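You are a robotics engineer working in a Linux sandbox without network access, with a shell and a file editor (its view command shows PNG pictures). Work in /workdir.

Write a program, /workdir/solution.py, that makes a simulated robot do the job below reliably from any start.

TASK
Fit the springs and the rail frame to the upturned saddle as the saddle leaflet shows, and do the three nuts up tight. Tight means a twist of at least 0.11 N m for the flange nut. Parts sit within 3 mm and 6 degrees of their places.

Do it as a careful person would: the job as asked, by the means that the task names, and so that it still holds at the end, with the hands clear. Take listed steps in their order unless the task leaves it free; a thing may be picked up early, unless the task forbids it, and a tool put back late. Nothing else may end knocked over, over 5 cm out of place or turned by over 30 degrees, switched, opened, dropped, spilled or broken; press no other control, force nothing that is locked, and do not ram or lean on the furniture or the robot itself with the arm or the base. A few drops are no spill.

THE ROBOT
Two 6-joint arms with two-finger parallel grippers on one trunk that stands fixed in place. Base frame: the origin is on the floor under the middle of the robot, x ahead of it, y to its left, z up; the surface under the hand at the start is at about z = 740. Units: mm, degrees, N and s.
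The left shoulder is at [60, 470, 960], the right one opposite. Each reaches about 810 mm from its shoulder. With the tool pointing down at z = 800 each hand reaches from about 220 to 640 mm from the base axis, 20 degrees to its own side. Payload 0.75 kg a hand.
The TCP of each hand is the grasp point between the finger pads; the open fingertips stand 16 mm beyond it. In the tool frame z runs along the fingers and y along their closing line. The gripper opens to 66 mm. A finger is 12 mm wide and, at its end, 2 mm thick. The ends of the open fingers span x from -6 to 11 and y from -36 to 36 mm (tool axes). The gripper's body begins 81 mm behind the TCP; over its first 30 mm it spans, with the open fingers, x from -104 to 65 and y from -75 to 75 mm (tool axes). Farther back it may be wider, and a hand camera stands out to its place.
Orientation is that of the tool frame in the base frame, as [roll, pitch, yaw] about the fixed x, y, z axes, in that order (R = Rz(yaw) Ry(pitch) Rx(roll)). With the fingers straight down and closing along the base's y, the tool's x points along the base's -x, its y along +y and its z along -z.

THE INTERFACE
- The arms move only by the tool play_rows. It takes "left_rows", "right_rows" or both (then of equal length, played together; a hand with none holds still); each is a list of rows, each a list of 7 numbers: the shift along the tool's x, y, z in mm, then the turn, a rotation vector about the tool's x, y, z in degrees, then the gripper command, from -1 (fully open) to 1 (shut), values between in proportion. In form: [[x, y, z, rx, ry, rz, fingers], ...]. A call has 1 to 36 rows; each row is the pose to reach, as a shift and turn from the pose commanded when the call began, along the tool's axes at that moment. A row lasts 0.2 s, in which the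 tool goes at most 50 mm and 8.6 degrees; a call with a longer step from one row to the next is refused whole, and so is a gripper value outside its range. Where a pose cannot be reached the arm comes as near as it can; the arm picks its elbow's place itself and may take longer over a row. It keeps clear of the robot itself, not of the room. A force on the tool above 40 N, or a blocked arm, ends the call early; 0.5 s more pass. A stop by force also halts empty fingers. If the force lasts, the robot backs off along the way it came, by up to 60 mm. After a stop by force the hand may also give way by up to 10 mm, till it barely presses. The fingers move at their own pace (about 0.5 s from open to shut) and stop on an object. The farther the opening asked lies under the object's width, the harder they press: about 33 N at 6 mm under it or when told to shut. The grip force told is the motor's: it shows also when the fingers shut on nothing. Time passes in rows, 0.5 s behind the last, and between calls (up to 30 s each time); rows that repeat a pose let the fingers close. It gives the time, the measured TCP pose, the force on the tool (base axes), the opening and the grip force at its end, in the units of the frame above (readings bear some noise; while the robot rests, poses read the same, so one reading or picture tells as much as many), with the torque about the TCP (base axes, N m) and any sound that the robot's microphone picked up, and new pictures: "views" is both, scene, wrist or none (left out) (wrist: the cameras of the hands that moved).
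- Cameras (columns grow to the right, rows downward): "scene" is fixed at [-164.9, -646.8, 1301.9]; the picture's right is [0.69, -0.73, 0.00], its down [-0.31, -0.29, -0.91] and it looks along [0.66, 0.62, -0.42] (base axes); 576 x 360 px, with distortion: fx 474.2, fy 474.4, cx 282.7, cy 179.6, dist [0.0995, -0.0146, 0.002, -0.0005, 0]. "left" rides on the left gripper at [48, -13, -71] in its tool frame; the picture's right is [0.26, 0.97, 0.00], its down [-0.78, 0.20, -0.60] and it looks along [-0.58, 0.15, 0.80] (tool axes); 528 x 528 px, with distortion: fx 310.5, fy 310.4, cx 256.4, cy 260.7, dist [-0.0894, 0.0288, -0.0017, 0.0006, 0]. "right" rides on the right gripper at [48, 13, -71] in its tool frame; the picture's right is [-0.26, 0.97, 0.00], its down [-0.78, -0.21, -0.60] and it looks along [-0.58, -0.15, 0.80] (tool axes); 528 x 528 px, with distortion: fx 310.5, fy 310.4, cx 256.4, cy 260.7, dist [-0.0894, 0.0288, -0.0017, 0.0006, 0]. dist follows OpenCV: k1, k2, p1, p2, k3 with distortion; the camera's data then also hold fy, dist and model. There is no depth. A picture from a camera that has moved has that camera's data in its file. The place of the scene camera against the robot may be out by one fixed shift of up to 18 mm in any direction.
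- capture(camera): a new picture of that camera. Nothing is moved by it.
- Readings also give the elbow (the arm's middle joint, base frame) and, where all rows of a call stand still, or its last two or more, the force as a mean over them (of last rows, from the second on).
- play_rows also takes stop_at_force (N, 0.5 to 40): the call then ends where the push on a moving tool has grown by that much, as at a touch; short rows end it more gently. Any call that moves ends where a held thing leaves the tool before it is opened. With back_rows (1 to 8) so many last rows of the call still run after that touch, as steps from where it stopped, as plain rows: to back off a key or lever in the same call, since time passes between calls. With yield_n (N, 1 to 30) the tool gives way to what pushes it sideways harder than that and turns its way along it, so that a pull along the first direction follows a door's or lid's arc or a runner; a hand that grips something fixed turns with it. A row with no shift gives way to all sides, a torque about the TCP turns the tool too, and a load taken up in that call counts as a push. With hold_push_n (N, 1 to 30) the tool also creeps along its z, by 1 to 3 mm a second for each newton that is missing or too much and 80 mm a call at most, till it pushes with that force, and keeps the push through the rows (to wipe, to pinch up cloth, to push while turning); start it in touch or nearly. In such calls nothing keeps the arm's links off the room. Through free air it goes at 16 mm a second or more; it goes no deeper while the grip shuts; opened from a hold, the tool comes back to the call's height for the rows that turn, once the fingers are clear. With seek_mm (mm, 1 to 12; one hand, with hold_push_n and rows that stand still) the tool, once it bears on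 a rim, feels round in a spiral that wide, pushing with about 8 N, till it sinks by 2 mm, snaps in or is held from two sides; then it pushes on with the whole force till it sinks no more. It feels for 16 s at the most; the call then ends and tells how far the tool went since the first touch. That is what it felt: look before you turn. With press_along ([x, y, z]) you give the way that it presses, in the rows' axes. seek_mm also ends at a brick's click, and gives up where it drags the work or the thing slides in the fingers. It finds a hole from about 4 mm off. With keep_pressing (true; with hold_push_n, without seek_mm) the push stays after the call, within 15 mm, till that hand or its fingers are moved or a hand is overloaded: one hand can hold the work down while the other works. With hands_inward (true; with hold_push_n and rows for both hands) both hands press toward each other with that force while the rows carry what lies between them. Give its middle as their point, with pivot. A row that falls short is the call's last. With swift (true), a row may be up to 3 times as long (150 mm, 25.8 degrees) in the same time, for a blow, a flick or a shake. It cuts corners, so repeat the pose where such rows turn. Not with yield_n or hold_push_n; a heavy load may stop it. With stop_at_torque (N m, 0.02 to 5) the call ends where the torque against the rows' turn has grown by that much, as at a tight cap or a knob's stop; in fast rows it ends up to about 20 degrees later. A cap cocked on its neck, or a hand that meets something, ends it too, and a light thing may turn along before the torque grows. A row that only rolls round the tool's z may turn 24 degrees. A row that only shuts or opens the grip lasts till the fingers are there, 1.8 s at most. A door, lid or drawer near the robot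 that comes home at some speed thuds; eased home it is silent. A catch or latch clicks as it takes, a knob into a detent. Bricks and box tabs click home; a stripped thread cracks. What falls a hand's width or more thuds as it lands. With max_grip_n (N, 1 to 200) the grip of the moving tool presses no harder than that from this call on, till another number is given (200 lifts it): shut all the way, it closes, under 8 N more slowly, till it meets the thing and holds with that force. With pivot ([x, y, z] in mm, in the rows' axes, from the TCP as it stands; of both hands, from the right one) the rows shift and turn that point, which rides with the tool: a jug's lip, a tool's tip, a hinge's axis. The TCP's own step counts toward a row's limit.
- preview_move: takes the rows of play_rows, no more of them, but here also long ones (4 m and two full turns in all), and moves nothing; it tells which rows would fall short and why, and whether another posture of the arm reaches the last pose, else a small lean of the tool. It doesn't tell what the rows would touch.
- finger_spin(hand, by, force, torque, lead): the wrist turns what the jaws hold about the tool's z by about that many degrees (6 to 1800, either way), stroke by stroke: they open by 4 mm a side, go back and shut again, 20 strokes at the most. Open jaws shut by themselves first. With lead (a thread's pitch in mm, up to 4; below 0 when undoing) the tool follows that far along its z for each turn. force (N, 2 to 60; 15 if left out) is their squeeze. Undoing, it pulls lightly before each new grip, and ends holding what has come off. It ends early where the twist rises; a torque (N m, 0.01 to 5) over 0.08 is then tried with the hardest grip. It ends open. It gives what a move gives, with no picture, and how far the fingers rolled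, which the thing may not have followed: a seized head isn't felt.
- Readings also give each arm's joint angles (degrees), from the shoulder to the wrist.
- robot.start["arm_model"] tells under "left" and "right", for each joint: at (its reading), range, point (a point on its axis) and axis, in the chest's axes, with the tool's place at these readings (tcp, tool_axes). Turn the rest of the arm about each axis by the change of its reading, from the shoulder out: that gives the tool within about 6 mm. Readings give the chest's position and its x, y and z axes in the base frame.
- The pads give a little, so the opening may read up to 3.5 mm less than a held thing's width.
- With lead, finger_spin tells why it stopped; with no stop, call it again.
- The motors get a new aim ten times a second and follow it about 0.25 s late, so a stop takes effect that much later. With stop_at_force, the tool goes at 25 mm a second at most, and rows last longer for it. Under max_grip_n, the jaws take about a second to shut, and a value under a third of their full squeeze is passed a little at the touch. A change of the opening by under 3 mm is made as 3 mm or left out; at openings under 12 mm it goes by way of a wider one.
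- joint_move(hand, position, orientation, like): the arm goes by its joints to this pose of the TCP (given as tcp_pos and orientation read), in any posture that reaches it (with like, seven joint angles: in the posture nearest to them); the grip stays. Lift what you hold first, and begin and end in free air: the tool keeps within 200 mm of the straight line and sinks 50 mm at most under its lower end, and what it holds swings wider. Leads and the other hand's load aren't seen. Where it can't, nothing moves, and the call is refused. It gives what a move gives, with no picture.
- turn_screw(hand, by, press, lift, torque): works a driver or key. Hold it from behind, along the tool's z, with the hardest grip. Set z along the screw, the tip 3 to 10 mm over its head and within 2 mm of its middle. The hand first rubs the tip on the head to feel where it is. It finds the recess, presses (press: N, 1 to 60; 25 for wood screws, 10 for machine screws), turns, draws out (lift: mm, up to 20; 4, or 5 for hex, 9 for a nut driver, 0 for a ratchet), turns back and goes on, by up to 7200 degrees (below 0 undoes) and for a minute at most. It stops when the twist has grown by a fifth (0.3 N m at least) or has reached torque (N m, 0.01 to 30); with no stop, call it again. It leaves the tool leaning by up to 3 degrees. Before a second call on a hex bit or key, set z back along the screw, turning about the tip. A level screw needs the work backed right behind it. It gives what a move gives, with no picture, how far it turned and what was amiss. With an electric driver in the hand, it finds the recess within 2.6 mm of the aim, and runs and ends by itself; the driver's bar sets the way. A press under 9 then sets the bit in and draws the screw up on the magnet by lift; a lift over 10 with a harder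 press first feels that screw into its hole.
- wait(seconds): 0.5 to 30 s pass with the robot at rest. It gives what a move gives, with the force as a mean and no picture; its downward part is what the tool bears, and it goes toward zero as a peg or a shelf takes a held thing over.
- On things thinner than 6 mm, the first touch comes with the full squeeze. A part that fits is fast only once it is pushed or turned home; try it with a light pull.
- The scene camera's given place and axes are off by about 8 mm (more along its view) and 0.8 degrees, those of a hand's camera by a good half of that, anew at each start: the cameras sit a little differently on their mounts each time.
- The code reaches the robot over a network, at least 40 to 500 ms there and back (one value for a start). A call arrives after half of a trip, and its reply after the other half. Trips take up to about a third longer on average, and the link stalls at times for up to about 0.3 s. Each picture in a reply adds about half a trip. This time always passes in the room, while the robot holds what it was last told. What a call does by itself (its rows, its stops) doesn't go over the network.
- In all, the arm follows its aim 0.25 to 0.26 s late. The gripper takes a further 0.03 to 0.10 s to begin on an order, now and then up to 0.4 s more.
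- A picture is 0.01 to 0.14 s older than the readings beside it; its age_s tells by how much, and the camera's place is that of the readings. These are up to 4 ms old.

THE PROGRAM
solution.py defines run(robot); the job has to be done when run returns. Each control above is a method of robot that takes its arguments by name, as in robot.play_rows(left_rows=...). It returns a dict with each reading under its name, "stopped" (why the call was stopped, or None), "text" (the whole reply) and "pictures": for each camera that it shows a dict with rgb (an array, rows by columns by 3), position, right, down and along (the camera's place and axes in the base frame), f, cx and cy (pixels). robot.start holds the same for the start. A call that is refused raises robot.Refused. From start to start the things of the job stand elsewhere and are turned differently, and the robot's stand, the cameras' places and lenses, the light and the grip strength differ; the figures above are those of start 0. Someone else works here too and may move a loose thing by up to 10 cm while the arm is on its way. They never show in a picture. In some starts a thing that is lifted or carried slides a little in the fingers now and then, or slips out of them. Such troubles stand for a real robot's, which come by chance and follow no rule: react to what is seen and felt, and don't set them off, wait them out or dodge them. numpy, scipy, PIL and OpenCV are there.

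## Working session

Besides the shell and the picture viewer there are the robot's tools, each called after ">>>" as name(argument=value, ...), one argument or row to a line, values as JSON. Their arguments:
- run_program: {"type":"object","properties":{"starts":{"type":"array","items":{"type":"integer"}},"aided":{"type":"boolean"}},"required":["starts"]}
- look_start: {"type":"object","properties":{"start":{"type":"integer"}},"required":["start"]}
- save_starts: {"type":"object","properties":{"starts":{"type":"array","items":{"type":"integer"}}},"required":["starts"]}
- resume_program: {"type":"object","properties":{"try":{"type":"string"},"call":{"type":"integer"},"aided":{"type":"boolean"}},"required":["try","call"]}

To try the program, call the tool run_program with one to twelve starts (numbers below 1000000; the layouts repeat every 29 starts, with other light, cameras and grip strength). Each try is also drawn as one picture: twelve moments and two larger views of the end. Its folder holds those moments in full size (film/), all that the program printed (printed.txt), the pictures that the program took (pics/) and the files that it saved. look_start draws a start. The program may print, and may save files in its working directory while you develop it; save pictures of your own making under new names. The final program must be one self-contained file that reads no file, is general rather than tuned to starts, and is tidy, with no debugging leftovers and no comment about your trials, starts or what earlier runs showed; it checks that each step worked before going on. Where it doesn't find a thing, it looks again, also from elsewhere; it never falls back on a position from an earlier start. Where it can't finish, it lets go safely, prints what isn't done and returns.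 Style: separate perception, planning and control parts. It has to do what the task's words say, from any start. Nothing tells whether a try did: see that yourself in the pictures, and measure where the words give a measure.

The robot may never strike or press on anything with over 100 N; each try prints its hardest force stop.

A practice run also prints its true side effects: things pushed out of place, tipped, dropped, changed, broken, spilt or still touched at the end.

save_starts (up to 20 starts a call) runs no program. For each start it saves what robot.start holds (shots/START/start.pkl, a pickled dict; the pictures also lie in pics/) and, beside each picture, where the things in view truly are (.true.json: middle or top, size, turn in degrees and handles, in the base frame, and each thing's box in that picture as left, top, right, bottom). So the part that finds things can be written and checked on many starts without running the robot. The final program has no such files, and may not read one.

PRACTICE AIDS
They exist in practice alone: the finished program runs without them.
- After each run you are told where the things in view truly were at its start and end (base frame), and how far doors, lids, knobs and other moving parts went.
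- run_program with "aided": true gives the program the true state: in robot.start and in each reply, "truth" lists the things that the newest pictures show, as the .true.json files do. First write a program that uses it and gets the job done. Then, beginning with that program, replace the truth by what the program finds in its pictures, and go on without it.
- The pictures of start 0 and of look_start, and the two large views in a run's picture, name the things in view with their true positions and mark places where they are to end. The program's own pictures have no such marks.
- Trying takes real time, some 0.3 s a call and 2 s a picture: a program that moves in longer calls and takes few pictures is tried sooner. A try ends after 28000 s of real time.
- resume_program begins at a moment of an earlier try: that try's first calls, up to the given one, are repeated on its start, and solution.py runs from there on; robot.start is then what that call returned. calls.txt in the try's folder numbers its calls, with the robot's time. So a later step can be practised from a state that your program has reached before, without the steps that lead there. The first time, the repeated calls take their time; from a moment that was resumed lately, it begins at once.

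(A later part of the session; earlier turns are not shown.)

```bash
cd /workdir; sed -n 699,1000p runs/020_start0/trace.txt | cut -c1-170 | grep -v "see#\|^  jump" | head -270
```

```text
STEP tighten 3 c201 t532 rt883
  r c202 t536 rt886 tip [-182.3 -389.4 242.1] err [-0.0 0.6 -1.1 -0.1 0.2 0.2] q [20 -96 108 0 79 20] F [1 1 -0] tw -0.01 op 25.2
STROKES left pitch 9 20..-100 cost 4.2 nut [60.4 75.6 104.9]
  l c203 t541 rt890 tip [31.0 83.2 135.3] err [-1.5 0.4 1.4 -0.1 0.2 -0.1] q [-42 -28 29 6 83 -59] F [-6 6 -2] tw 0.02 op 28.0
  l c204 t543 rt892 tip [32.7 82.5 121.1] err [0.0 -0.2 0.3 -0.1 -0.1 0.0] q [-42 -28 31 6 81 -59] F [9 -8 1] tw 0.01 op 28.0
    fit(_approach) #204 share 0.71 n 67 d [-0.2 0.2 0.3 -0.1 -0.0 0.5] at [32.2 83.1 105.2] tilt [-0.0 0.1]
  l c205 t545 rt894 tip [31.7 82.9 108.1] err [-0.5 -0.1 -1.6 0.0 0.3 -0.0] q [-42 -27 33 6 79 -60] F [4 -4 -0] tw -0.01 op 28.0
  l c206 t549 rt915 tip [32.6 82.8 107.2] err [0.5 -0.2 -1.8 0.1 -0.1 0.3] q [-37 -27 33 -9 79 63] F [12 -10 1] tw -0.04 op 13.2
  STROKE whole True yaw -99 height 8.10 aside [-0.1 0.1]
  l c207 t553 rt922 tip [32.6 82.9 107.4] err [0.4 0.0 -1.8 -0.2 0.1 0.1] q [-42 -27 32 6 79 -64] F [12 -11 0] tw -0.03 op 27.2
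  l c208 t557 rt942 tip [32.6 82.6 106.7] err [0.3 -0.5 -2.2 0.2 -0.1 -0.1] q [-37 -27 33 -9 79 64] F [7 -5 0] tw 0.01 op 13.2
  STROKE whole True yaw -100 height 7.70 aside [-0.1 0.1]
  l c209 t560 rt948 tip [32.4 83.7 107.8] err [0.3 0.7 -1.1 -0.1 0.2 -0.1] q [-42 -27 32 6 79 -63] F [8 -7 -0] tw 0.00 op 27.2
    fit(_swing_back) #209 share 0.72 n 67 d [-0.2 0.1 0.2 -0.1 -0.1 0.6] at [32.1 83.5 104.3] tilt [-0.1 0.1]
  l c210 t565 rt971 tip [32.7 82.5 107.7] err [0.6 -1.0 -0.8 0.1 -0.2 -0.0] q [-37 -27 33 -9 79 64] F [10 -8 1] tw -0.03 op 13.2
  STROKE whole True yaw -100 height 7.28 aside [-0.1 0.1]
  l c211 t568 rt976 tip [32.5 84.3 109.1] err [0.4 0.8 0.7 0.1 0.1 0.2] q [-42 -27 32 7 80 -63] F [2 -2 -0] tw -0.02 op 27.2
  l c212 t572 rt994 tip [32.6 82.3 108.6] err [0.4 -1.3 0.5 0.1 -0.3 -0.0] q [-37 -27 33 -9 79 64] F [7 -5 -0] tw 0.02 op 13.2
  STROKE whole True yaw -100 height 6.86 aside [-0.1 0.1]
  l c213 t576 rt999 tip [32.2 85.0 106.2] err [0.0 1.5 -1.9 0.1 0.2 -0.0] q [-42 -27 33 6 79 -63] F [12 -11 1] tw 0.01 op 27.2
    fit(_swing_back) #213 share 0.76 n 67 d [-0.2 0.1 0.2 -0.1 -0.0 0.2] at [32.2 83.5 103.5] tilt [-0.0 0.1]
  l c214 t580 rt1020 tip [32.5 82.8 106.1] err [0.3 -0.7 -1.5 -0.0 -0.2 0.2] q [-37 -28 34 -9 78 64] F [-3 2 -3] tw -0.02 op 13.2
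  STROKE whole True yaw -100 height 6.44 aside [-0.1 0.0]
  l c215 t583 rt1025 tip [31.9 83.8 108.0] err [-0.3 0.4 0.3 -0.1 0.1 0.1] q [-42 -27 33 6 79 -63] F [11 -9 0] tw -0.03 op 27.2
  l c216 t587 rt1048 tip [32.6 82.9 107.3] err [0.3 -0.5 0.0 -0.1 -0.2 -0.0] q [-37 -28 34 -9 78 64] F [16 -12 3] tw -0.05 op 13.2
  STROKE whole True yaw -100 height 6.03 aside [-0.1 0.0]
  l c217 t591 rt1054 tip [32.8 84.3 105.8] err [0.6 0.9 -1.5 0.0 0.2 -0.1] q [-42 -27 32 6 79 -63] F [13 -10 1] tw 0.04 op 27.2
    fit(_swing_back) #217 share 0.72 n 66 d [-0.2 -0.1 0.2 -0.0 -0.1 0.4] at [32.0 83.6 102.6] tilt [-0.1 0.0]
  l c218 t595 rt1072 tip [31.7 82.4 106.1] err [-0.2 -1.1 -0.7 -0.1 -0.4 -0.1] q [-37 -28 34 -9 78 64] F [7 -7 -0] tw -0.01 op 13.2
  STROKE whole True yaw -100 height 5.61 aside [-0.1 -0.1]
  l c219 t598 rt1076 tip [32.3 84.6 108.9] err [0.4 1.0 2.0 -0.1 -0.0 -0.0] q [-42 -28 33 6 79 -63] F [-6 6 -3] tw -0.00 op 27.2
    fit(_swing_back) #219 share 0.73 n 67 d [-0.2 -0.0 0.1 -0.0 -0.0 -0.1] at [31.9 83.8 102.1] tilt [-0.0 0.0]
  l c220 t603 rt1095 tip [32.4 82.7 108.4] err [0.7 -1.1 1.8 -0.1 -0.3 -0.0] q [-37 -28 34 -9 78 64] F [8 -7 2] tw -0.03 op 13.2
  STROKE whole True yaw -100 height 5.19 aside [-0.1 -0.0]
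  l c221 t606 rt1099 tip [32.3 84.1 108.1] err [0.4 0.3 1.7 -0.1 -0.1 0.1] q [-42 -28 33 7 79 -63] F [2 -2 -0] tw 0.04 op 27.2
  l c222 t610 rt1114 tip [32.0 83.4 107.7] err [-0.0 -0.4 1.7 -0.1 -0.2 -0.1] q [-37 -28 34 -9 78 64] F [-12 9 0] tw -0.05 op 13.2
  STROKE whole True yaw -100 height 4.78 aside [-0.1 -0.0]
  l c223 t614 rt1118 tip [31.1 84.6 106.4] err [-0.9 0.8 0.4 0.0 0.2 0.2] q [-42 -28 33 6 79 -63] F [-8 7 -3] tw -0.05 op 27.2
    fit(_swing_back) #223 share 0.73 n 67 d [-0.2 -0.0 0.1 0.0 -0.0 -0.0] at [32.1 83.8 101.3] tilt [-0.0 -0.0]
  l c224 t618 rt1137 tip [32.7 84.1 105.9] err [0.9 0.1 0.1 0.1 -0.1 -0.0] q [-37 -27 34 -9 79 64] F [14 -11 3] tw -0.02 op 13.2
  STROKE whole True yaw -100 height 4.36 aside [-0.1 -0.0]
  l c225 t622 rt1141 tip [32.2 85.4 103.6] err [0.3 1.5 -2.1 0.1 0.1 -0.1] q [-42 -27 34 6 78 -63] F [12 -10 1] tw -0.01 op 27.2
  l c226 t624 rt1142 tip [33.1 84.1 107.6] err [1.0 0.4 2.0 -0.1 -0.1 -0.1] q [-42 -27 33 7 79 -63] F [9 -8 3] tw -0.02 op 27.2
  l c227 t627 rt1158 tip [31.9 82.6 107.1] err [-0.2 -1.2 1.9 -0.1 -0.1 -0.0] q [-37 -28 34 -10 78 64] F [-14 9 -5] tw 0.01 op 13.2
  STROKE whole True yaw -100 height 3.95 aside [-0.1 -0.0]
  l c228 t631 rt1162 tip [32.6 84.0 103.2] err [0.6 0.2 -2.0 0.0 0.2 -0.0] q [-42 -27 33 6 79 -63] F [12 -10 0] tw 0.02 op 27.2
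    fit(_swing_back) #228 share 0.71 n 66 d [-0.2 -0.1 0.1 -0.0 0.0 0.2] at [32.2 83.9 100.4] tilt [0.0 0.0]
  l c229 t632 rt1163 tip [32.4 85.0 104.3] err [0.3 1.1 -1.0 0.2 0.1 0.1] q [-42 -27 33 7 79 -63] F [-5 5 -4] tw -0.00 op 27.2
  l c230 t637 rt1186 tip [32.3 83.8 104.2] err [0.3 0.0 -0.7 0.2 -0.2 0.0] q [-37 -28 34 -9 78 64] F [6 -3 1] tw -0.05 op 13.2
  STROKE whole True yaw -100 height 3.53 aside [-0.1 -0.0]
  l c231 t641 rt1191 tip [32.2 84.1 106.2] err [0.1 0.2 1.4 0.1 0.0 0.1] q [-42 -27 33 7 79 -63] F [6 -5 -0] tw 0.02 op 27.2
    fit(_swing_back) #231 share 0.66 n 67 d [-0.2 -0.0 0.1 -0.0 0.0 0.2] at [32.2 83.6 100.0] tilt [0.0 0.0]
  l c232 t646 rt1213 tip [32.4 84.0 105.8] err [0.4 0.3 1.4 0.0 -0.1 -0.0] q [-37 -28 34 -9 78 64] F [-11 8 0] tw -0.01 op 13.2
  STROKE whole True yaw -100 height 3.11 aside [-0.1 -0.0]
  l c233 t649 rt1217 tip [31.8 84.0 104.2] err [-0.3 0.3 -0.1 -0.2 0.1 -0.3] q [-42 -28 34 6 78 -63] F [11 -9 1] tw -0.01 op 27.2
  l c234 t653 rt1235 tip [32.1 84.6 102.5] err [-0.1 0.9 -1.5 0.2 -0.1 0.3] q [-37 -28 35 -9 78 64] F [-9 7 -0] tw -0.01 op 13.2
  STROKE whole True yaw -99 height 2.70 aside [-0.1 -0.0]
  l c235 t656 rt1241 tip [31.3 83.2 106.6] err [-0.9 -0.4 2.7 -0.1 0.1 -0.0] q [-42 -27 33 6 79 -64] F [-7 6 -2] tw -0.00 op 27.2
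    fit(_swing_back) #235 share 0.70 n 67 d [-0.2 -0.1 0.1 -0.1 0.0 0.2] at [31.8 83.6 99.2] tilt [0.0 0.1]
  l c236 t658 rt1242 tip [33.5 82.6 109.9] err [1.5 -1.1 5.9 -0.2 -0.3 0.2] q [-42 -27 32 7 79 -64] F [-2 1 2] tw -0.03 op 27.2
  l c237 t660 rt1243 tip [31.8 83.6 104.1] err [-0.0 -0.0 0.1 -0.1 0.0 0.1] q [-42 -27 34 6 78 -64] F [-9 7 -2] tw -0.01 op 27.2
  l c238 t664 rt1265 tip [32.4 84.6 104.2] err [0.7 0.9 0.4 0.1 -0.2 0.1] q [-37 -28 35 -9 78 64] F [-13 9 -6] tw 0.01 op 13.2
  STROKE whole True yaw -100 height 2.28 aside [-0.1 -0.0]
  l c239 t667 rt1270 tip [31.6 83.5 102.6] err [-0.2 -0.2 -1.0 -0.0 0.1 -0.1] q [-42 -27 34 6 78 -63] F [11 -10 0] tw -0.01 op 27.2
  l c240 t671 rt1288 tip [32.7 84.8 101.1] err [0.8 1.0 -2.0 0.3 -0.1 0.2] q [-37 -27 34 -9 78 64] F [15 -11 1] tw -0.02 op 13.2
  STROKE whole True yaw -100 height 1.86 aside [-0.1 -0.0]
  l c241 t675 rt1292 tip [31.3 84.9 102.7] err [-0.5 1.2 -0.5 0.1 0.1 0.1] q [-42 -27 34 7 78 -64] F [-6 7 -2] tw 0.02 op 27.2
    fit(_swing_back) #241 share 0.72 n 67 d [-0.1 -0.1 0.1 -0.0 0.0 -0.3] at [32.1 83.7 98.3] tilt [0.0 0.0]
  l c242 t681 rt1325 tip [32.5 84.6 102.4] err [0.7 0.9 -0.4 0.1 -0.0 0.1] q [-37 -28 34 -10 78 64] F [15 -11 2] tw -0.02 op 13.2
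  STROKE whole True yaw -99 height 1.45 aside [-0.1 -0.0]
  l c243 t685 rt1330 tip [33.0 83.0 103.8] err [1.0 -0.6 1.1 -0.2 -0.2 0.1] q [-42 -27 33 6 78 -64] F [7 -6 1] tw -0.04 op 27.2
    fit(_swing_back) #243 share 0.69 n 66 d [-0.1 -0.2 0.1 -0.1 0.0 0.2] at [32.1 83.7 97.9] tilt [0.0 0.1]
  l c244 t690 rt1353 tip [32.5 83.9 102.8] err [0.7 0.1 0.2 0.2 -0.1 0.4] q [-37 -28 34 -9 78 63] F [-1 0 -1] tw 0.04 op 13.2
  STROKE whole True yaw -99 height 1.03 aside [-0.1 -0.1]
  l c245 t694 rt1357 tip [32.5 84.1 100.5] err [0.6 0.3 -1.9 0.0 0.2 -0.0] q [-42 -27 33 6 78 -64] F [11 -10 -0] tw -0.02 op 27.2
    fit(_swing_back) #245 share 0.65 n 66 d [-0.1 -0.1 0.1 -0.1 -0.0 -0.2] at [32.3 83.6 97.5] tilt [-0.0 0.1]
  l c246 t696 rt1359 tip [32.5 84.3 101.5] err [0.2 0.7 -0.8 0.1 0.1 -0.1] q [-42 -27 34 6 78 -64] F [-0 2 -1] tw -0.01 op 27.2
   c247 TEXT {'swift': True, 'stop_at_torque': 0.13} stopped in row 10 (left hand): the torque grew by the amount asked; the commanded pose is now the measured one |  []
  l c247 t700 rt1372 tip [32.1 84.3 101.7] err [2.3 2.1 -0.4 -0.3 -0.0 76.6] q [-40 -32 43 1 69 -19] F [-10 10 0] tw -0.08 op 13.2 STOPPED
  STROKE whole False yaw -22 height 0.61 aside [-0.0 -0.1]
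  set_opening 27.0 c248 t700 rt1374 -> 27.2 gf 0.1
  l c249 t702 rt1375 tip [31.8 85.9 122.7] err [0.0 1.2 -4.4 0.8 0.5 0.7] q [-40 -32 39 2 74 -20] F [-6 6 -3] tw -0.01 op 27.2
  l c251 t705 rt1377 tip [32.0 84.5 123.9] err [-0.3 0.9 -2.3 -0.0 0.0 0.0] q [-40 -33 40 1 73 -18] F [4 -3 -1] tw -0.00 op 27.2
  l c252 t707 rt1379 tip [31.6 84.4 114.3] err [-0.7 0.8 1.1 0.0 0.1 -0.0] q [-40 -32 41 1 72 -18] F [-8 6 -3] tw -0.01 op 27.2
    fit(_approach) #252 share 0.64 n 67 d [0.0 0.7 0.3 -0.0 0.0 2.2] at [32.6 83.8 97.5] tilt [0.0 0.0]
  l c253 t709 rt1380 tip [33.1 84.5 102.1] err [0.5 0.9 0.1 0.3 0.1 -0.0] q [-40 -31 41 2 70 -21] F [2 -2 0] tw -0.03 op 27.2
  TIGHTEN
  set_opening 0 c254 t710 rt1383 -> 13.2 gf 33.2
  turn_on c255 t711 rt1387 tw 0.05 op 13.2 yaw -23.0 F [13 -10 4]
  turn_on c256 t712 rt1391 tw 0.11 op 13.2 yaw -25.4 F [12 -10 3]
  turn_on c257 t713 rt1394 tw 0.16 op 13.2 yaw -28.2 F [12 -9 4]
  turn_on c258 t714 rt1398 tw 0.14 op 13.2 yaw -31.4 F [6 -6 0]
  turn_on c259 t715 rt1402 tw 0.17 op 13.2 yaw -34.2 F [6 -5 1]
  turn_on c260 t716 rt1406 tw 0.10 op 13.2 yaw -37.3 F [12 -11 4]
  turn_on c261 t717 rt1410 tw 0.15 op 13.2 yaw -40.3 F [13 -10 4]
  turn_on c262 t718 rt1414 tw 0.18 op 13.2 yaw -43.3 F [-6 4 -0]
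  set_opening 27.0 c263 t719 rt1416 -> 27.2 gf 0.0
  l c264 t721 rt1417 tip [32.7 82.1 122.7] err [0.4 -0.5 -3.8 0.2 0.1 0.1] q [-39 -32 39 -2 73 5] F [7 -5 -1] tw -0.03 op 27.2
  l c265 t724 rt1419 tip [33.6 83.5 127.5] err [0.9 0.0 1.4 -0.1 -0.4 0.1] q [-40 -33 39 2 73 -21] F [-1 2 -1] tw -0.03 op 27.2
  l c266 t726 rt1421 tip [32.6 84.5 113.3] err [-0.0 0.9 0.2 0.3 0.2 0.2] q [-40 -32 40 2 72 -21] F [-1 1 0] tw -0.05 op 27.2
    fit(_approach) #266 share 0.58 n 67 d [1.0 0.1 -0.0 -0.0 0.0 -3.5] at [33.5 82.9 97.3] tilt [0.0 0.0]
  l c267 t728 rt1422 tip [31.3 81.5 104.8] err [-1.8 -1.3 2.8 -0.2 -0.0 0.1] q [-40 -32 42 1 70 -17] F [-10 8 -1] tw -0.01 op 27.2
  l c268 t730 rt1423 tip [32.9 81.7 101.3] err [-0.2 -1.2 -0.8 -0.1 -0.1 0.1] q [-40 -31 42 1 69 -17] F [7 -7 -0] tw 0.00 op 27.2
  TIGHT False
   c269 TEXT {'swift': True, 'stop_at_torque': 0.13} stopped in row 8 (left hand): the torque grew by the amount asked; the commanded pose is now the measured one |  []
  l c269 t733 rt1433 tip [32.2 82.7 100.9] err [0.7 -0.0 -0.7 -0.0 0.3 41.9] q [-38 -31 42 -5 70 20] F [0 1 1] tw -0.09 op 13.2 STOPPED
  STROKE whole False yaw -58 height 0.46 aside [0.6 0.0]
  set_opening 27.0 c270 t734 rt1436 -> 27.2 gf 0.0
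  l c271 t736 rt1437 tip [32.7 84.9 118.4] err [-0.1 1.3 -4.5 0.4 0.2 0.4] q [-38 -32 40 -4 73 19] F [-6 5 -3] tw -0.04 op 27.2
  l c273 t740 rt1440 tip [33.2 84.1 121.8] err [0.1 1.0 -3.9 0.2 0.2 0.2] q [-41 -30 35 5 77 -45] F [13 -10 1] tw -0.02 op 27.2
  l c274 t742 rt1441 tip [32.9 83.0 112.5] err [-0.1 0.2 -0.4 -0.0 0.2 -0.1] q [-41 -30 36 5 76 -45] F [12 -10 0] tw 0.01 op 27.2
    fit(_approach) #274 share 0.61 n 67 d [1.0 0.6 -0.1 -0.1 -0.0 9.4] at [33.3 83.6 97.1] tilt [-0.0 0.1]
  l c275 t745 rt1443 tip [31.3 83.6 98.2] err [-1.5 0.1 -3.7 0.1 0.2 -0.2] q [-42 -28 37 6 75 -55] F [11 -9 -1] tw -0.05 op 27.2
  l c276 t747 rt1444 tip [32.9 82.6 104.6] err [-0.0 -0.7 2.7 -0.1 -0.1 -0.1] q [-42 -28 36 6 76 -55] F [11 -11 1] tw 0.01 op 27.2
  l c277 t748 rt1445 tip [33.0 82.7 105.7] err [0.1 -0.6 3.7 -0.1 -0.0 -0.1] q [-42 -28 35 6 76 -55] F [-8 7 -1] tw -0.01 op 27.2
  TIGHTEN
  set_opening 0 c278 t749 rt1448 -> 13.7 gf 33.1
  turn_on c279 t750 rt1451 tw -0.04 op 13.4 yaw 8.4 F [12 -11 5]
  turn_on c280 t751 rt1455 tw 0.01 op 13.2 yaw 5.9 F [11 -9 6]
  turn_on c281 t752 rt1459 tw 0.10 op 13.2 yaw 3.6 F [-4 2 -0]
  turn_on c282 t753 rt1462 tw 0.18 op 13.2 yaw 1.2 F [11 -11 5]
  turn_on c283 t754 rt1466 tw 0.22 op 13.2 yaw -1.5 F [4 -4 0]
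  turn_on c284 t755 rt1471 tw 0.25 op 13.2 yaw -4.7 F [14 -11 3]
  TIGHT True
  set_opening 27.0 c285 t756 rt1473 -> 27.2 gf 0.0
  l c286 t758 rt1474 tip [33.6 82.4 127.3] err [0.3 -0.3 0.9 -0.1 0.0 0.1] q [-41 -31 36 4 76 -36] F [9 -7 1] tw -0.01 op 27.2
STEP tighten 2 c286 t758 rt1474
STROKES left pitch 0 71..-169 cost 1.8 nut [-60.0 76.0 104.9]
  l c287 t762 rt1477 tip [-88.4 80.8 133.1] err [-0.3 -0.2 0.4 0.1 -0.1 0.0] q [-48 -47 63 -2 72 -109] F [1 -0 -3] tw 0.01 op 27.2
  l c288 t764 rt1479 tip [-88.3 81.0 120.8] err [-0.2 0.1 1.0 0.1 -0.0 -0.0] q [-48 -46 64 -2 70 -109] F [3 -3 0] tw 0.01 op 27.2
    fit(_approach) #288 share 0.72 n 70 d [-0.1 0.1 0.0 -0.0 -0.1 0.0] at [-87.4 80.4 104.9] tilt [-0.1 0.0]
  l c289 t767 rt1480 tip [-88.0 80.9 109.0] err [-0.6 0.5 0.1 0.1 0.2 0.1] q [-48 -45 65 -2 69 -109] F [-4 5 -2] tw 0.03 op 27.2
  l c290 t772 rt1497 tip [-87.2 80.6 108.7] err [0.1 0.4 0.3 0.0 -0.1 0.1] q [-49 -45 66 -1 68 120] F [6 -7 4] tw -0.01 op 13.2
  STROKE whole True yaw -169 height 8.10 aside [-0.1 0.0]
  l c291 t776 rt1502 tip [-88.0 80.0 108.2] err [-0.7 -0.3 0.0 0.0 0.1 -0.1] q [-48 -45 65 -2 68 -119] F [-4 5 -3] tw 0.01 op 27.2
    fit(_swing_back) #291 share 0.76 n 67 d [-0.1 -0.1 0.2 -0.0 -0.1 0.3] at [-87.6 80.3 104.3] tilt [-0.1 0.0]
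  l c292 t782 rt1519 tip [-87.0 80.7 107.4] err [0.5 0.5 -0.1 -0.2 -0.2 0.2] q [-49 -45 66 -1 68 120] F [-1 0 0] tw 0.10 op 13.2
  STROKE whole True yaw -169 height 7.30 aside [-0.1 -0.1]
  l c293 t786 rt1524 tip [-86.9 79.8 106.4] err [0.6 -0.4 -0.9 -0.2 -0.1 -0.1] q [-48 -45 65 -2 68 -119] F [-0 0 -2] tw -0.00 op 27.2
    fit(_swing_back) #293 share 0.72 n 67 d [-0.1 -0.1 0.3 -0.0 -0.1 0.0] at [-87.8 80.4 103.5] tilt [-0.1 0.0]
  l c294 t793 rt1548 tip [-87.3 81.3 105.6] err [0.6 0.9 -0.9 0.2 0.0 0.5] q [-49 -45 66 -1 68 119] F [4 -5 0] tw 0.11 op 13.2
  STROKE whole True yaw -168 height 6.47 aside [-0.1 -0.1]
  l c295 t798 rt1553 tip [-87.3 80.7 106.4] err [0.5 0.3 -0.0 -0.1 -0.1 -0.1] q [-48 -45 66 -2 68 -120] F [-1 0 -3] tw 0.01 op 27.2
    fit(_swing_back) #295 share 0.75 n 67 d [-0.1 -0.1 0.2 -0.0 -0.1 -0.1] at [-87.7 81.1 102.6] tilt [-0.1 0.0]
  l c296 t803 rt1567 tip [-87.0 81.4 105.8] err [0.6 0.3 -0.0 0.1 -0.1 0.2] q [-49 -45 66 -1 68 120] F [5 -5 -0] tw 0.02 op 13.2
  STROKE whole True yaw -169 height 5.64 aside [-0.1 -0.0]
  l c297 t808 rt1572 tip [-88.0 81.4 105.6] err [-0.3 0.3 -0.0 0.1 0.2 0.1] q [-48 -45 66 -2 68 -119] F [-5 3 -3] tw 0.02 op 27.2
    fit(_swing_back) #297 share 0.71 n 67 d [-0.1 -0.1 0.2 -0.0 -0.1 0.1] at [-87.5 81.0 101.8] tilt [-0.1 0.0]
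  l c298 t813 rt1587 tip [-87.6 81.3 105.2] err [-0.0 0.4 0.4 0.1 0.0 0.2] q [-49 -45 66 -1 68 120] F [5 -3 1] tw 0.06 op 13.2
  STROKE whole True yaw -169 height 4.80 aside [-0.1 -0.1]
  l c299 t818 rt1592 tip [-86.6 80.7 104.9] err [0.9 -0.3 0.1 -0.1 -0.1 -0.2] q [-48 -45 66 -2 68 -119] F [0 -0 -3] tw 0.04 op 27.2
    fit(_swing_back) #299 share 0.70 n 67 d [-0.1 -0.1 0.2 -0.0 -0.1 0.1] at [-87.7 81.1 101.0] tilt [-0.1 0.0]
  l c300 t824 rt1612 tip [-87.0 81.4 104.0] err [0.6 0.4 -0.1 0.1 -0.1 0.2] q [-49 -45 66 -1 67 120] F [3 -3 0] tw -0.00 op 13.2
  STROKE whole True yaw -169 height 3.97 aside [-0.1 -0.1]
  l c301 t829 rt1617 tip [-87.8 81.6 104.3] err [-0.1 0.5 0.3 0.0 0.1 -0.1] q [-48 -45 66 -2 68 -119] F [-4 5 -2] tw -0.01 op 27.2
    fit(_swing_back) #301 share 0.65 n 67 d [-0.1 -0.1 0.3 -0.1 -0.1 -0.2] at [-87.3 81.3 100.2] tilt [-0.1 0.1]
  l c302 t834 rt1633 tip [-87.7 81.5 103.6] err [-0.6 0.2 0.4 0.1 -0.1 0.1] q [-49 -45 66 -1 67 120] F [4 -5 -0] tw 0.03 op 13.2
  STROKE whole True yaw -169 height 3.14 aside [-0.1 -0.0]
  l c303 t838 rt1638 tip [-87.0 80.8 102.3] err [0.2 -0.5 -0.8 -0.1 0.0 -0.0] q [-48 -45 66 -2 67 -119] F [2 -2 -3] tw 0.03 op 27.2
    fit(_swing_back) #303 share 0.70 n 67 d [-0.1 -0.2 0.4 -0.1 -0.1 -0.3] at [-87.6 81.3 99.5] tilt [-0.1 0.1]
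  l c304 t846 rt1665 tip [-87.6 81.3 101.6] err [0.1 -0.1 -0.9 0.1 0.0 0.2] q [-49 -45 66 -1 67 120] F [5 -6 0] tw 0.02 op 13.2
  STROKE whole True yaw -169 height 2.30 aside [-0.1 -0.1]
  l c305 t850 rt1670 tip [-88.1 81.6 101.7] err [-0.4 0.2 -0.6 0.2 0.2 0.1] q [-48 -45 66 -2 68 -119] F [-1 1 -3] tw 0.03 op 27.2
    fit(_swing_back) #305 share 0.65 n 67 d [-0.1 -0.1 0.3 -0.0 -0.1 1.5] at [-87.5 81.4 98.5] tilt [-0.1 0.0]
  l c306 t859 rt1705 tip [-87.9 81.5 101.3] err [-0.3 -0.0 -0.7 0.2 0.1 0.1] q [-49 -43 64 -1 69 -0] F [6 -6 -0] tw 0.02 op 13.2
  STROKE whole True yaw -49 height 1.47 aside [-0.0 -0.0]
  l c307 t862 rt1710 tip [-88.7 82.1 101.1] err [-1.1 0.6 -0.8 0.1 0.1 -0.1] q [-48 -45 66 -2 67 -119] F [-1 2 -3] tw 0.01 op 27.2
    fit(_swing_back) #307 share 0.70 n 67 d [-0.1 -0.1 0.3 -0.1 -0.1 1.1] at [-87.7 81.4 98.1] tilt [-0.1 0.1]
  l c308 t868 rt1735 tip [-87.7 81.5 100.8] err [-0.0 0.1 -0.7 0.1 -0.1 0.5] q [-49 -44 64 -1 68 -1] F [3 -3 1] tw 0.08 op 13.2
  STROKE whole True yaw -48 height 1.05 aside [-0.1 -0.0]
  l c309 t872 rt1740 tip [-88.1 81.1 101.7] err [-0.4 -0.2 0.2 -0.1 -0.1 -0.1] q [-48 -45 66 -1 67 -120] F [-0 -1 -1] tw 0.02 op 27.2
    fit(_swing_back) #309 share 0.68 n 67 d [-0.1 -0.1 0.3 -0.1 -0.1 0.9] at [-87.8 81.4 97.8] tilt [-0.1 0.1]
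   c310 TEXT {'swift': True, 'stop_at_torque': 0.13} stopped in row 20 (left hand): the torque grew by the amount asked; the commanded pose is now the measured one |  []
  l c310 t880 rt1772 tip [-87.8 81.8 101.3] err [0.6 0.8 0.2 0.1 -0.0 6.7] q [-48 -44 64 -1 68 -7] F [4 -4 3] tw -0.12 op 13.2 STOPPED
  STROKE whole False yaw -41 height 0.64 aside [-0.1 -0.1]
  set_opening 27.0 c311 t881 rt1775 -> 27.2 gf 0.0
  l c312 t883 rt1776 tip [-87.8 81.8 119.9] err [-0.2 0.5 -3.3 0.3 0.3 1.0] q [-48 -45 62 -1 71 -9] F [6 -6 -1] tw -0.01 op 27.2
  l c314 t889 rt1780 tip [-87.8 80.9 124.4] err [0.0 -0.5 -0.7 -0.0 -0.1 -0.2] q [-48 -47 64 -2 71 -127] F [-2 1 -2] tw 0.02 op 27.2
  l c315 t891 rt1781 tip [-88.5 81.6 112.5] err [-0.7 0.1 0.4 0.1 -0.1 0.0] q [-48 -46 66 -1 69 -127] F [-4 5 -2] tw 0.01 op 27.2
    fit(_approach) #315 share 0.67 n 70 d [0.0 0.2 0.2 -0.1 -0.1 1.5] at [-87.7 81.6 97.2] tilt [-0.1 0.1]
  l c316 t894 rt1783 tip [-88.5 82.1 100.3] err [-0.8 0.6 -0.8 0.0 0.1 0.1] q [-48 -45 67 -1 67 -128] F [-4 4 -2] tw 0.01 op 27.2
  TIGHTEN
  set_opening 0 c317 t895 rt1786 -> 13.2 gf 32.7
  turn_on c318 t896 rt1791 tw 0.14 op 13.2 yaw 78.2 F [4 -5 2]
  turn_on c319 t897 rt1796 tw 0.29 op 13.2 yaw 76.0 F [-3 4 -0]
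  TIGHT True
  set_opening 27.0 c320 t898 rt1799 -> 27.2 gf 0.1
  l c321 t900 rt1801 tip [-88.3 82.4 123.7] err [-0.0 -0.3 0.6 0.0 -0.0 -0.0] q [-48 -47 65 -1 71 -123] F [3 -5 -1] tw -0.02 op 27.2
STEP tighten 1 c321 t900 rt1801
  l c322 t904 rt1805 tip [-174.1 373.3 238.7] err [0.4 -1.3 -1.9 0.1 0.4 0.1] q [-19 -96 108 -1 77 -20] F [4 -1 0] tw 0.00 op 27.2
STROKES right pitch 0 165..-75 cost 1.8 nut [0.0 -94.1 74.7]
  r c323 t912 rt1811 tip [-27.4 -88.6 102.8] err [-0.7 -0.3 0.1 -0.1 0.1 0.1] q [45 -32 43 0 80 -120] F [-2 -2 -1] tw -0.02 op 28.0
  r c324 t914 rt1813 tip [-27.8 -88.7 90.5] err [-1.1 -0.4 0.8 -0.1 0.1 0.1] q [45 -32 44 0 78 -120] F [-8 -8 -2] tw -0.01 op 28.0
    fit(_approach) #324 share 0.57 n 69 d [0.5 -0.3 0.3 -0.1 -0.1 1.0] at [-26.4 -89.0 75.0] tilt [-0.1 0.1]
  r c325 t916 rt1815 tip [-26.3 -89.1 79.5] err [0.4 -0.3 0.7 0.1 -0.0 -0.1] q [45 -31 45 -0 76 -122] F [2 2 -0] tw -0.01 op 28.0
  r c326 t920 rt1836 tip [-27.0 -87.4 79.2] err [-0.0 0.7 0.8 0.1 -0.0 0.2] q [44 -31 45 0 76 119] F [-6 -5 -1] tw 0.05 op 13.2
  STROKE whole True yaw -75 height 8.10 aside [0.3 -0.2]
  r c327 t926 rt1843 tip [-27.7 -89.6 77.3] err [-0.9 -0.8 -0.8 -0.2 0.0 -0.1] q [45 -31 45 -0 76 -120] F [-7 -6 -1] tw -0.00 op 27.2
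    fit(_swing_back) #327 share 0.58 n 64 d [0.6 0.2 0.3 -0.1 -0.0 0.1] at [-26.4 -88.5 74.2] tilt [-0.0 0.1]
  r c328 t931 rt1862 tip [-26.9 -88.8 76.4] err [0.0 -0.8 -1.1 -0.1 0.2 0.2] q [44 -31 45 0 76 119] F [0 -1 0] tw 0.03 op 13.2
  STROKE whole True yaw -75 height 7.26 aside [0.4 0.1]
  r c329 t936 rt1867 tip [-26.5 -88.6 76.7] err [0.1 -0.1 -0.5 -0.0 -0.1 0.1] q [45 -31 45 -0 76 -120] F [-4 -5 -3] tw -0.03 op 27.2
    fit(_swing_back) #329 share 0.63 n 66 d [0.6 -0.1 0.4 -0.2 -0.0 0.1] at [-26.2 -89.5 73.4] tilt [-0.0 0.2]
  r c330 t941 rt1882 tip [-27.0 -88.4 76.0] err [-0.2 0.9 -0.6 0.1 0.0 0.1] q [44 -31 45 0 76 119] F [9 9 -1] tw 0.02 op 13.2
  STROKE whole True yaw -75 height 6.43 aside [0.4 -0.0]
  r c331 t947 rt1889 tip [-28.2 -89.4 75.5] err [-1.6 0.0 -0.8 -0.2 0.0 0.1] q [45 -31 46 -0 76 -120] F [-5 -5 -2] tw 0.01 op 27.2
    fit(_swing_back) #331 share 0.62 n 67 d [0.5 -0.2 0.4 -0.1 -0.1 -0.0] at [-26.5 -89.6 72.6] tilt [-0.1 0.1]
  r c332 t952 rt1905 tip [-26.8 -89.6 74.4] err [0.2 -0.6 -1.5 0.0 0.1 -0.0] q [44 -31 46 0 75 119] F [1 1 2] tw -0.02 op 13.2
  STROKE whole True yaw -75 height 5.59 aside [0.3 -0.1]
  r c333 t956 rt1910 tip [-25.9 -88.8 73.4] err [0.8 0.7 -2.2 -0.0 -0.2 -0.1] q [45 -30 45 -0 75 -120] F [2 2 -2] tw 0.02 op 27.2
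    fit(_swing_back) #333 share 0.63 n 66 d [0.5 -0.1 0.5 -0.1 -0.1 -0.0] at [-26.6 -89.9 71.8] tilt [-0.1 0.1]
  r c334 t958 rt1911 tip [-27.2 -89.9 74.8] err [-0.4 0.0 -0.5 -0.1 0.3 0.0] q [45 -31 45 0 76 -120] F [1 2 -1] tw -0.03 op 27.2
  r c335 t965 rt1932 tip [-27.1 -89.3 74.6] err [-0.3 0.0 -0.3 0.3 -0.0 0.2] q [44 -31 46 0 75 119] F [-6 -5 -1] tw -0.01 op 13.2
  STROKE whole True yaw -75 height 4.76 aside [0.3 -0.1]
  r c336 t970 rt1939 tip [-27.2 -90.7 75.1] err [-0.4 -0.9 0.5 -0.1 0.1 0.0] q [45 -31 46 -0 75 -120] F [-5 -5 -2] tw -0.02 op 27.2
    fit(_swing_back) #336 share 0.61 n 67 d [0.5 -0.1 0.5 -0.1 -0.1 -0.0] at [-26.6 -89.9 71.0] tilt [-0.1 0.1]
  r c337 t975 rt1954 tip [-27.3 -89.0 74.2] err [-0.3 0.7 0.0 0.1 0.2 0.2] q [44 -31 46 0 75 119] F [1 1 0] tw 0.08 op 13.2
  STROKE whole True yaw -75 height 3.93 aside [0.3 -0.1]
  r c338 t980 rt1960 tip [-27.5 -90.7 74.5] err [-0.6 -0.8 0.7 -0.1 0.1 -0.1] q [45 -31 46 -0 75 -120] F [-6 -7 -2] tw -0.04 op 27.2
    fit(_swing_back) #338 share 0.68 n 67 d [0.3 -0.1 0.4 -0.0 -0.1 0.5] at [-26.7 -90.2 70.1] tilt [-0.1 0.0]
  r c339 t985 rt1977 tip [-27.1 -88.8 74.6] err [-0.0 1.0 1.1 0.3 0.0 0.2] q [44 -31 46 0 75 119] F [-7 -5 0] tw 0.00 op 13.2
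  STROKE whole True yaw -75 height 3.09 aside [0.2 -0.1]
  r c340 t991 rt1986 tip [-27.1 -90.6 72.8] err [-0.2 -0.5 -0.2 -0.1 0.0 0.2] q [45 -31 46 -0 75 -120] F [-5 -6 -2] tw 0.03 op 27.2
    fit(_swing_back) #340 share 0.64 n 67 d [0.3 -0.1 0.4 -0.0 -0.1 0.3] at [-26.7 -90.3 69.3] tilt [-0.1 0.0]
  r c341 t996 rt2005 tip [-26.5 -89.3 71.9] err [0.4 0.6 -0.6 0.3 -0.1 0.2] q [44 -31 47 0 74 119] F [-4 -4 0] tw 0.01 op 13.2
  STROKE whole True yaw -75 height 2.26 aside [0.2 -0.1]
  r c342 t1001 rt2012 tip [-27.1 -90.9 70.7] err [-0.3 -0.8 -1.4 -0.1 0.1 -0.1] q [45 -31 46 -0 75 -120] F [-5 -6 -2] tw 0.01 op 27.2
    fit(_swing_back) #342 share 0.67 n 67 d [0.4 -0.1 0.5 -0.0 -0.1 0.9] at [-26.0 -90.5 68.5] tilt [-0.1 0.0]
  r c343 t1007 rt2038 tip [-27.1 -90.1 70.7] err [-0.7 0.2 -1.3 -0.3 0.4 0.4] q [45 -28 42 0 77 -1] F [2 1 -1] tw 0.03 op 13.2
  STROKE whole True yaw 45 height 1.43 aside [0.2 -0.1]
  r c344 t1010 rt2048 tip [-25.7 -90.1 72.5] err [0.5 0.2 0.8 0.0 0.0 0.0] q [45 -31 46 -0 75 -120] F [-6 -5 -2] tw 0.02 op 27.2
    fit(_swing_back) #344 share 0.64 n 66 d [0.4 -0.2 0.5 -0.0 -0.1 -0.2] at [-26.2 -91.0 68.1] tilt [-0.1 0.0]
  r c345 t1020 rt2089 tip [-27.2 -90.1 71.8] err [-0.9 0.8 0.3 -0.2 0.2 0.6] q [45 -29 42 -0 77 -1] F [1 2 0] tw 0.08 op 13.2
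  STROKE whole True yaw 46 height 1.01 aside [0.2 -0.1]
  r c346 t1023 rt2093 tip [-26.0 -91.0 71.5] err [0.3 -0.1 0.2 -0.0 -0.1 0.1] q [45 -31 46 -0 75 -121] F [3 3 -1] tw -0.02 op 27.2
    fit(_swing_back) #346 share 0.65 n 67 d [0.3 -0.1 0.4 -0.1 -0.1 1.0] at [-25.9 -90.6 67.6] tilt [-0.1 0.1]
   c347 TEXT {'swift': True, 'stop_at_torque': 0.13} stopped in row 6 (right hand): the torque grew by the amount asked; the commanded pose is now the measured one |  []
  r c347 t1026 rt2103 tip [-26.5 -90.9 71.5] err [-7.7 -1.2 0.6 -0.1 0.3 101.1] q [45 -30 45 -0 76 -102] F [6 6 2] tw -0.15 op 13.2 STOPPED
  STROKE whole False yaw 147 height 0.60 aside [0.2 -0.0]
  set_opening 27.0 c348 t1027 rt2107 -> 27.2 gf 0.2
  r c349 t1029 rt2108 tip [-27.5 -92.0 90.0] err [-0.9 -1.1 -3.5 -0.3 0.3 1.0] q [45 -31 44 -0 78 -103] F [-4 -5 -2] tw -0.05 op 27.2
  r c351 t1031 rt2110 tip [-27.2 -90.2 92.7] err [-1.1 0.3 -2.4 -0.1 0.2 0.2] q [45 -32 43 -0 79 -102] F [10 10 -0] tw 0.00 op 27.2
  r c352 t1033 rt2111 tip [-26.1 -89.6 83.0] err [-0.2 0.8 0.8 0.2 -0.1 -0.0] q [45 -31 44 -0 77 -102] F [2 1 -0] tw -0.02 op 27.2
    fit(_approach) #352 share 0.66 n 70 d [0.1 0.2 0.5 -0.1 -0.0 7.3] at [-26.6 -90.6 67.6] tilt [-0.0 0.1]
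  r c353 t1035 rt2113 tip [-27.1 -90.4 70.3] err [-0.5 0.2 -0.9 0.0 0.1 -0.2] q [45 -30 46 -0 75 -108] F [9 10 0] tw -0.02 op 27.2
  TIGHTEN
  set_opening 0 c354 t1036 rt2117 -> 13.4 gf 32.6
  turn_on c355 t1037 rt2121 tw 0.01 op 13.2 yaw 150.7 F [3 3 -0]
  turn_on c356 t1038 rt2126 tw 0.13 op 13.2 yaw 148.7 F [2 3 1]
  turn_on c357 t1039 rt2130 tw 0.22 op 13.2 yaw 146.1 F [-9 -8 -1]
  turn_on c358 t1040 rt2135 tw 0.32 op 13.2 yaw 143.5 F [3 2 0]
  TIGHT True
  set_opening 27.0 c359 t1042 rt2140 -> 27.2 gf 0.0
  r c360 t1044 rt2142 tip [-27.3 -90.2 91.9] err [0.4 -0.2 -1.0 -0.1 0.1 0.0] q [45 -32 44 -0 78 -98] F [10 11 0] tw -0.01 op 27.2
JOB stand_clear c360 t1044 rt2142
JOB recover c360 t1044 rt2142
  r c361 t1046 rt2143 tip [-27.9 -90.6 134.0] err [-0.5 -0.4 -1.0 -0.2 0.1 -0.1] q [45 -33 39 -0 85 -98] F [4 4 -1] tw -0.01 op 27.2
  r c362 t1052 rt2147 tip [-181.7 -389.7 242.3] err [0.3 -0.4 -0.8 -0.1 0.4 -0.2] q [20 -96 107 0 80 20] F [5 -0 3] tw 0.03 op 27.2
SAY c362 t1052 rt2147 The saddle is assembled and its three nuts are tight.
```

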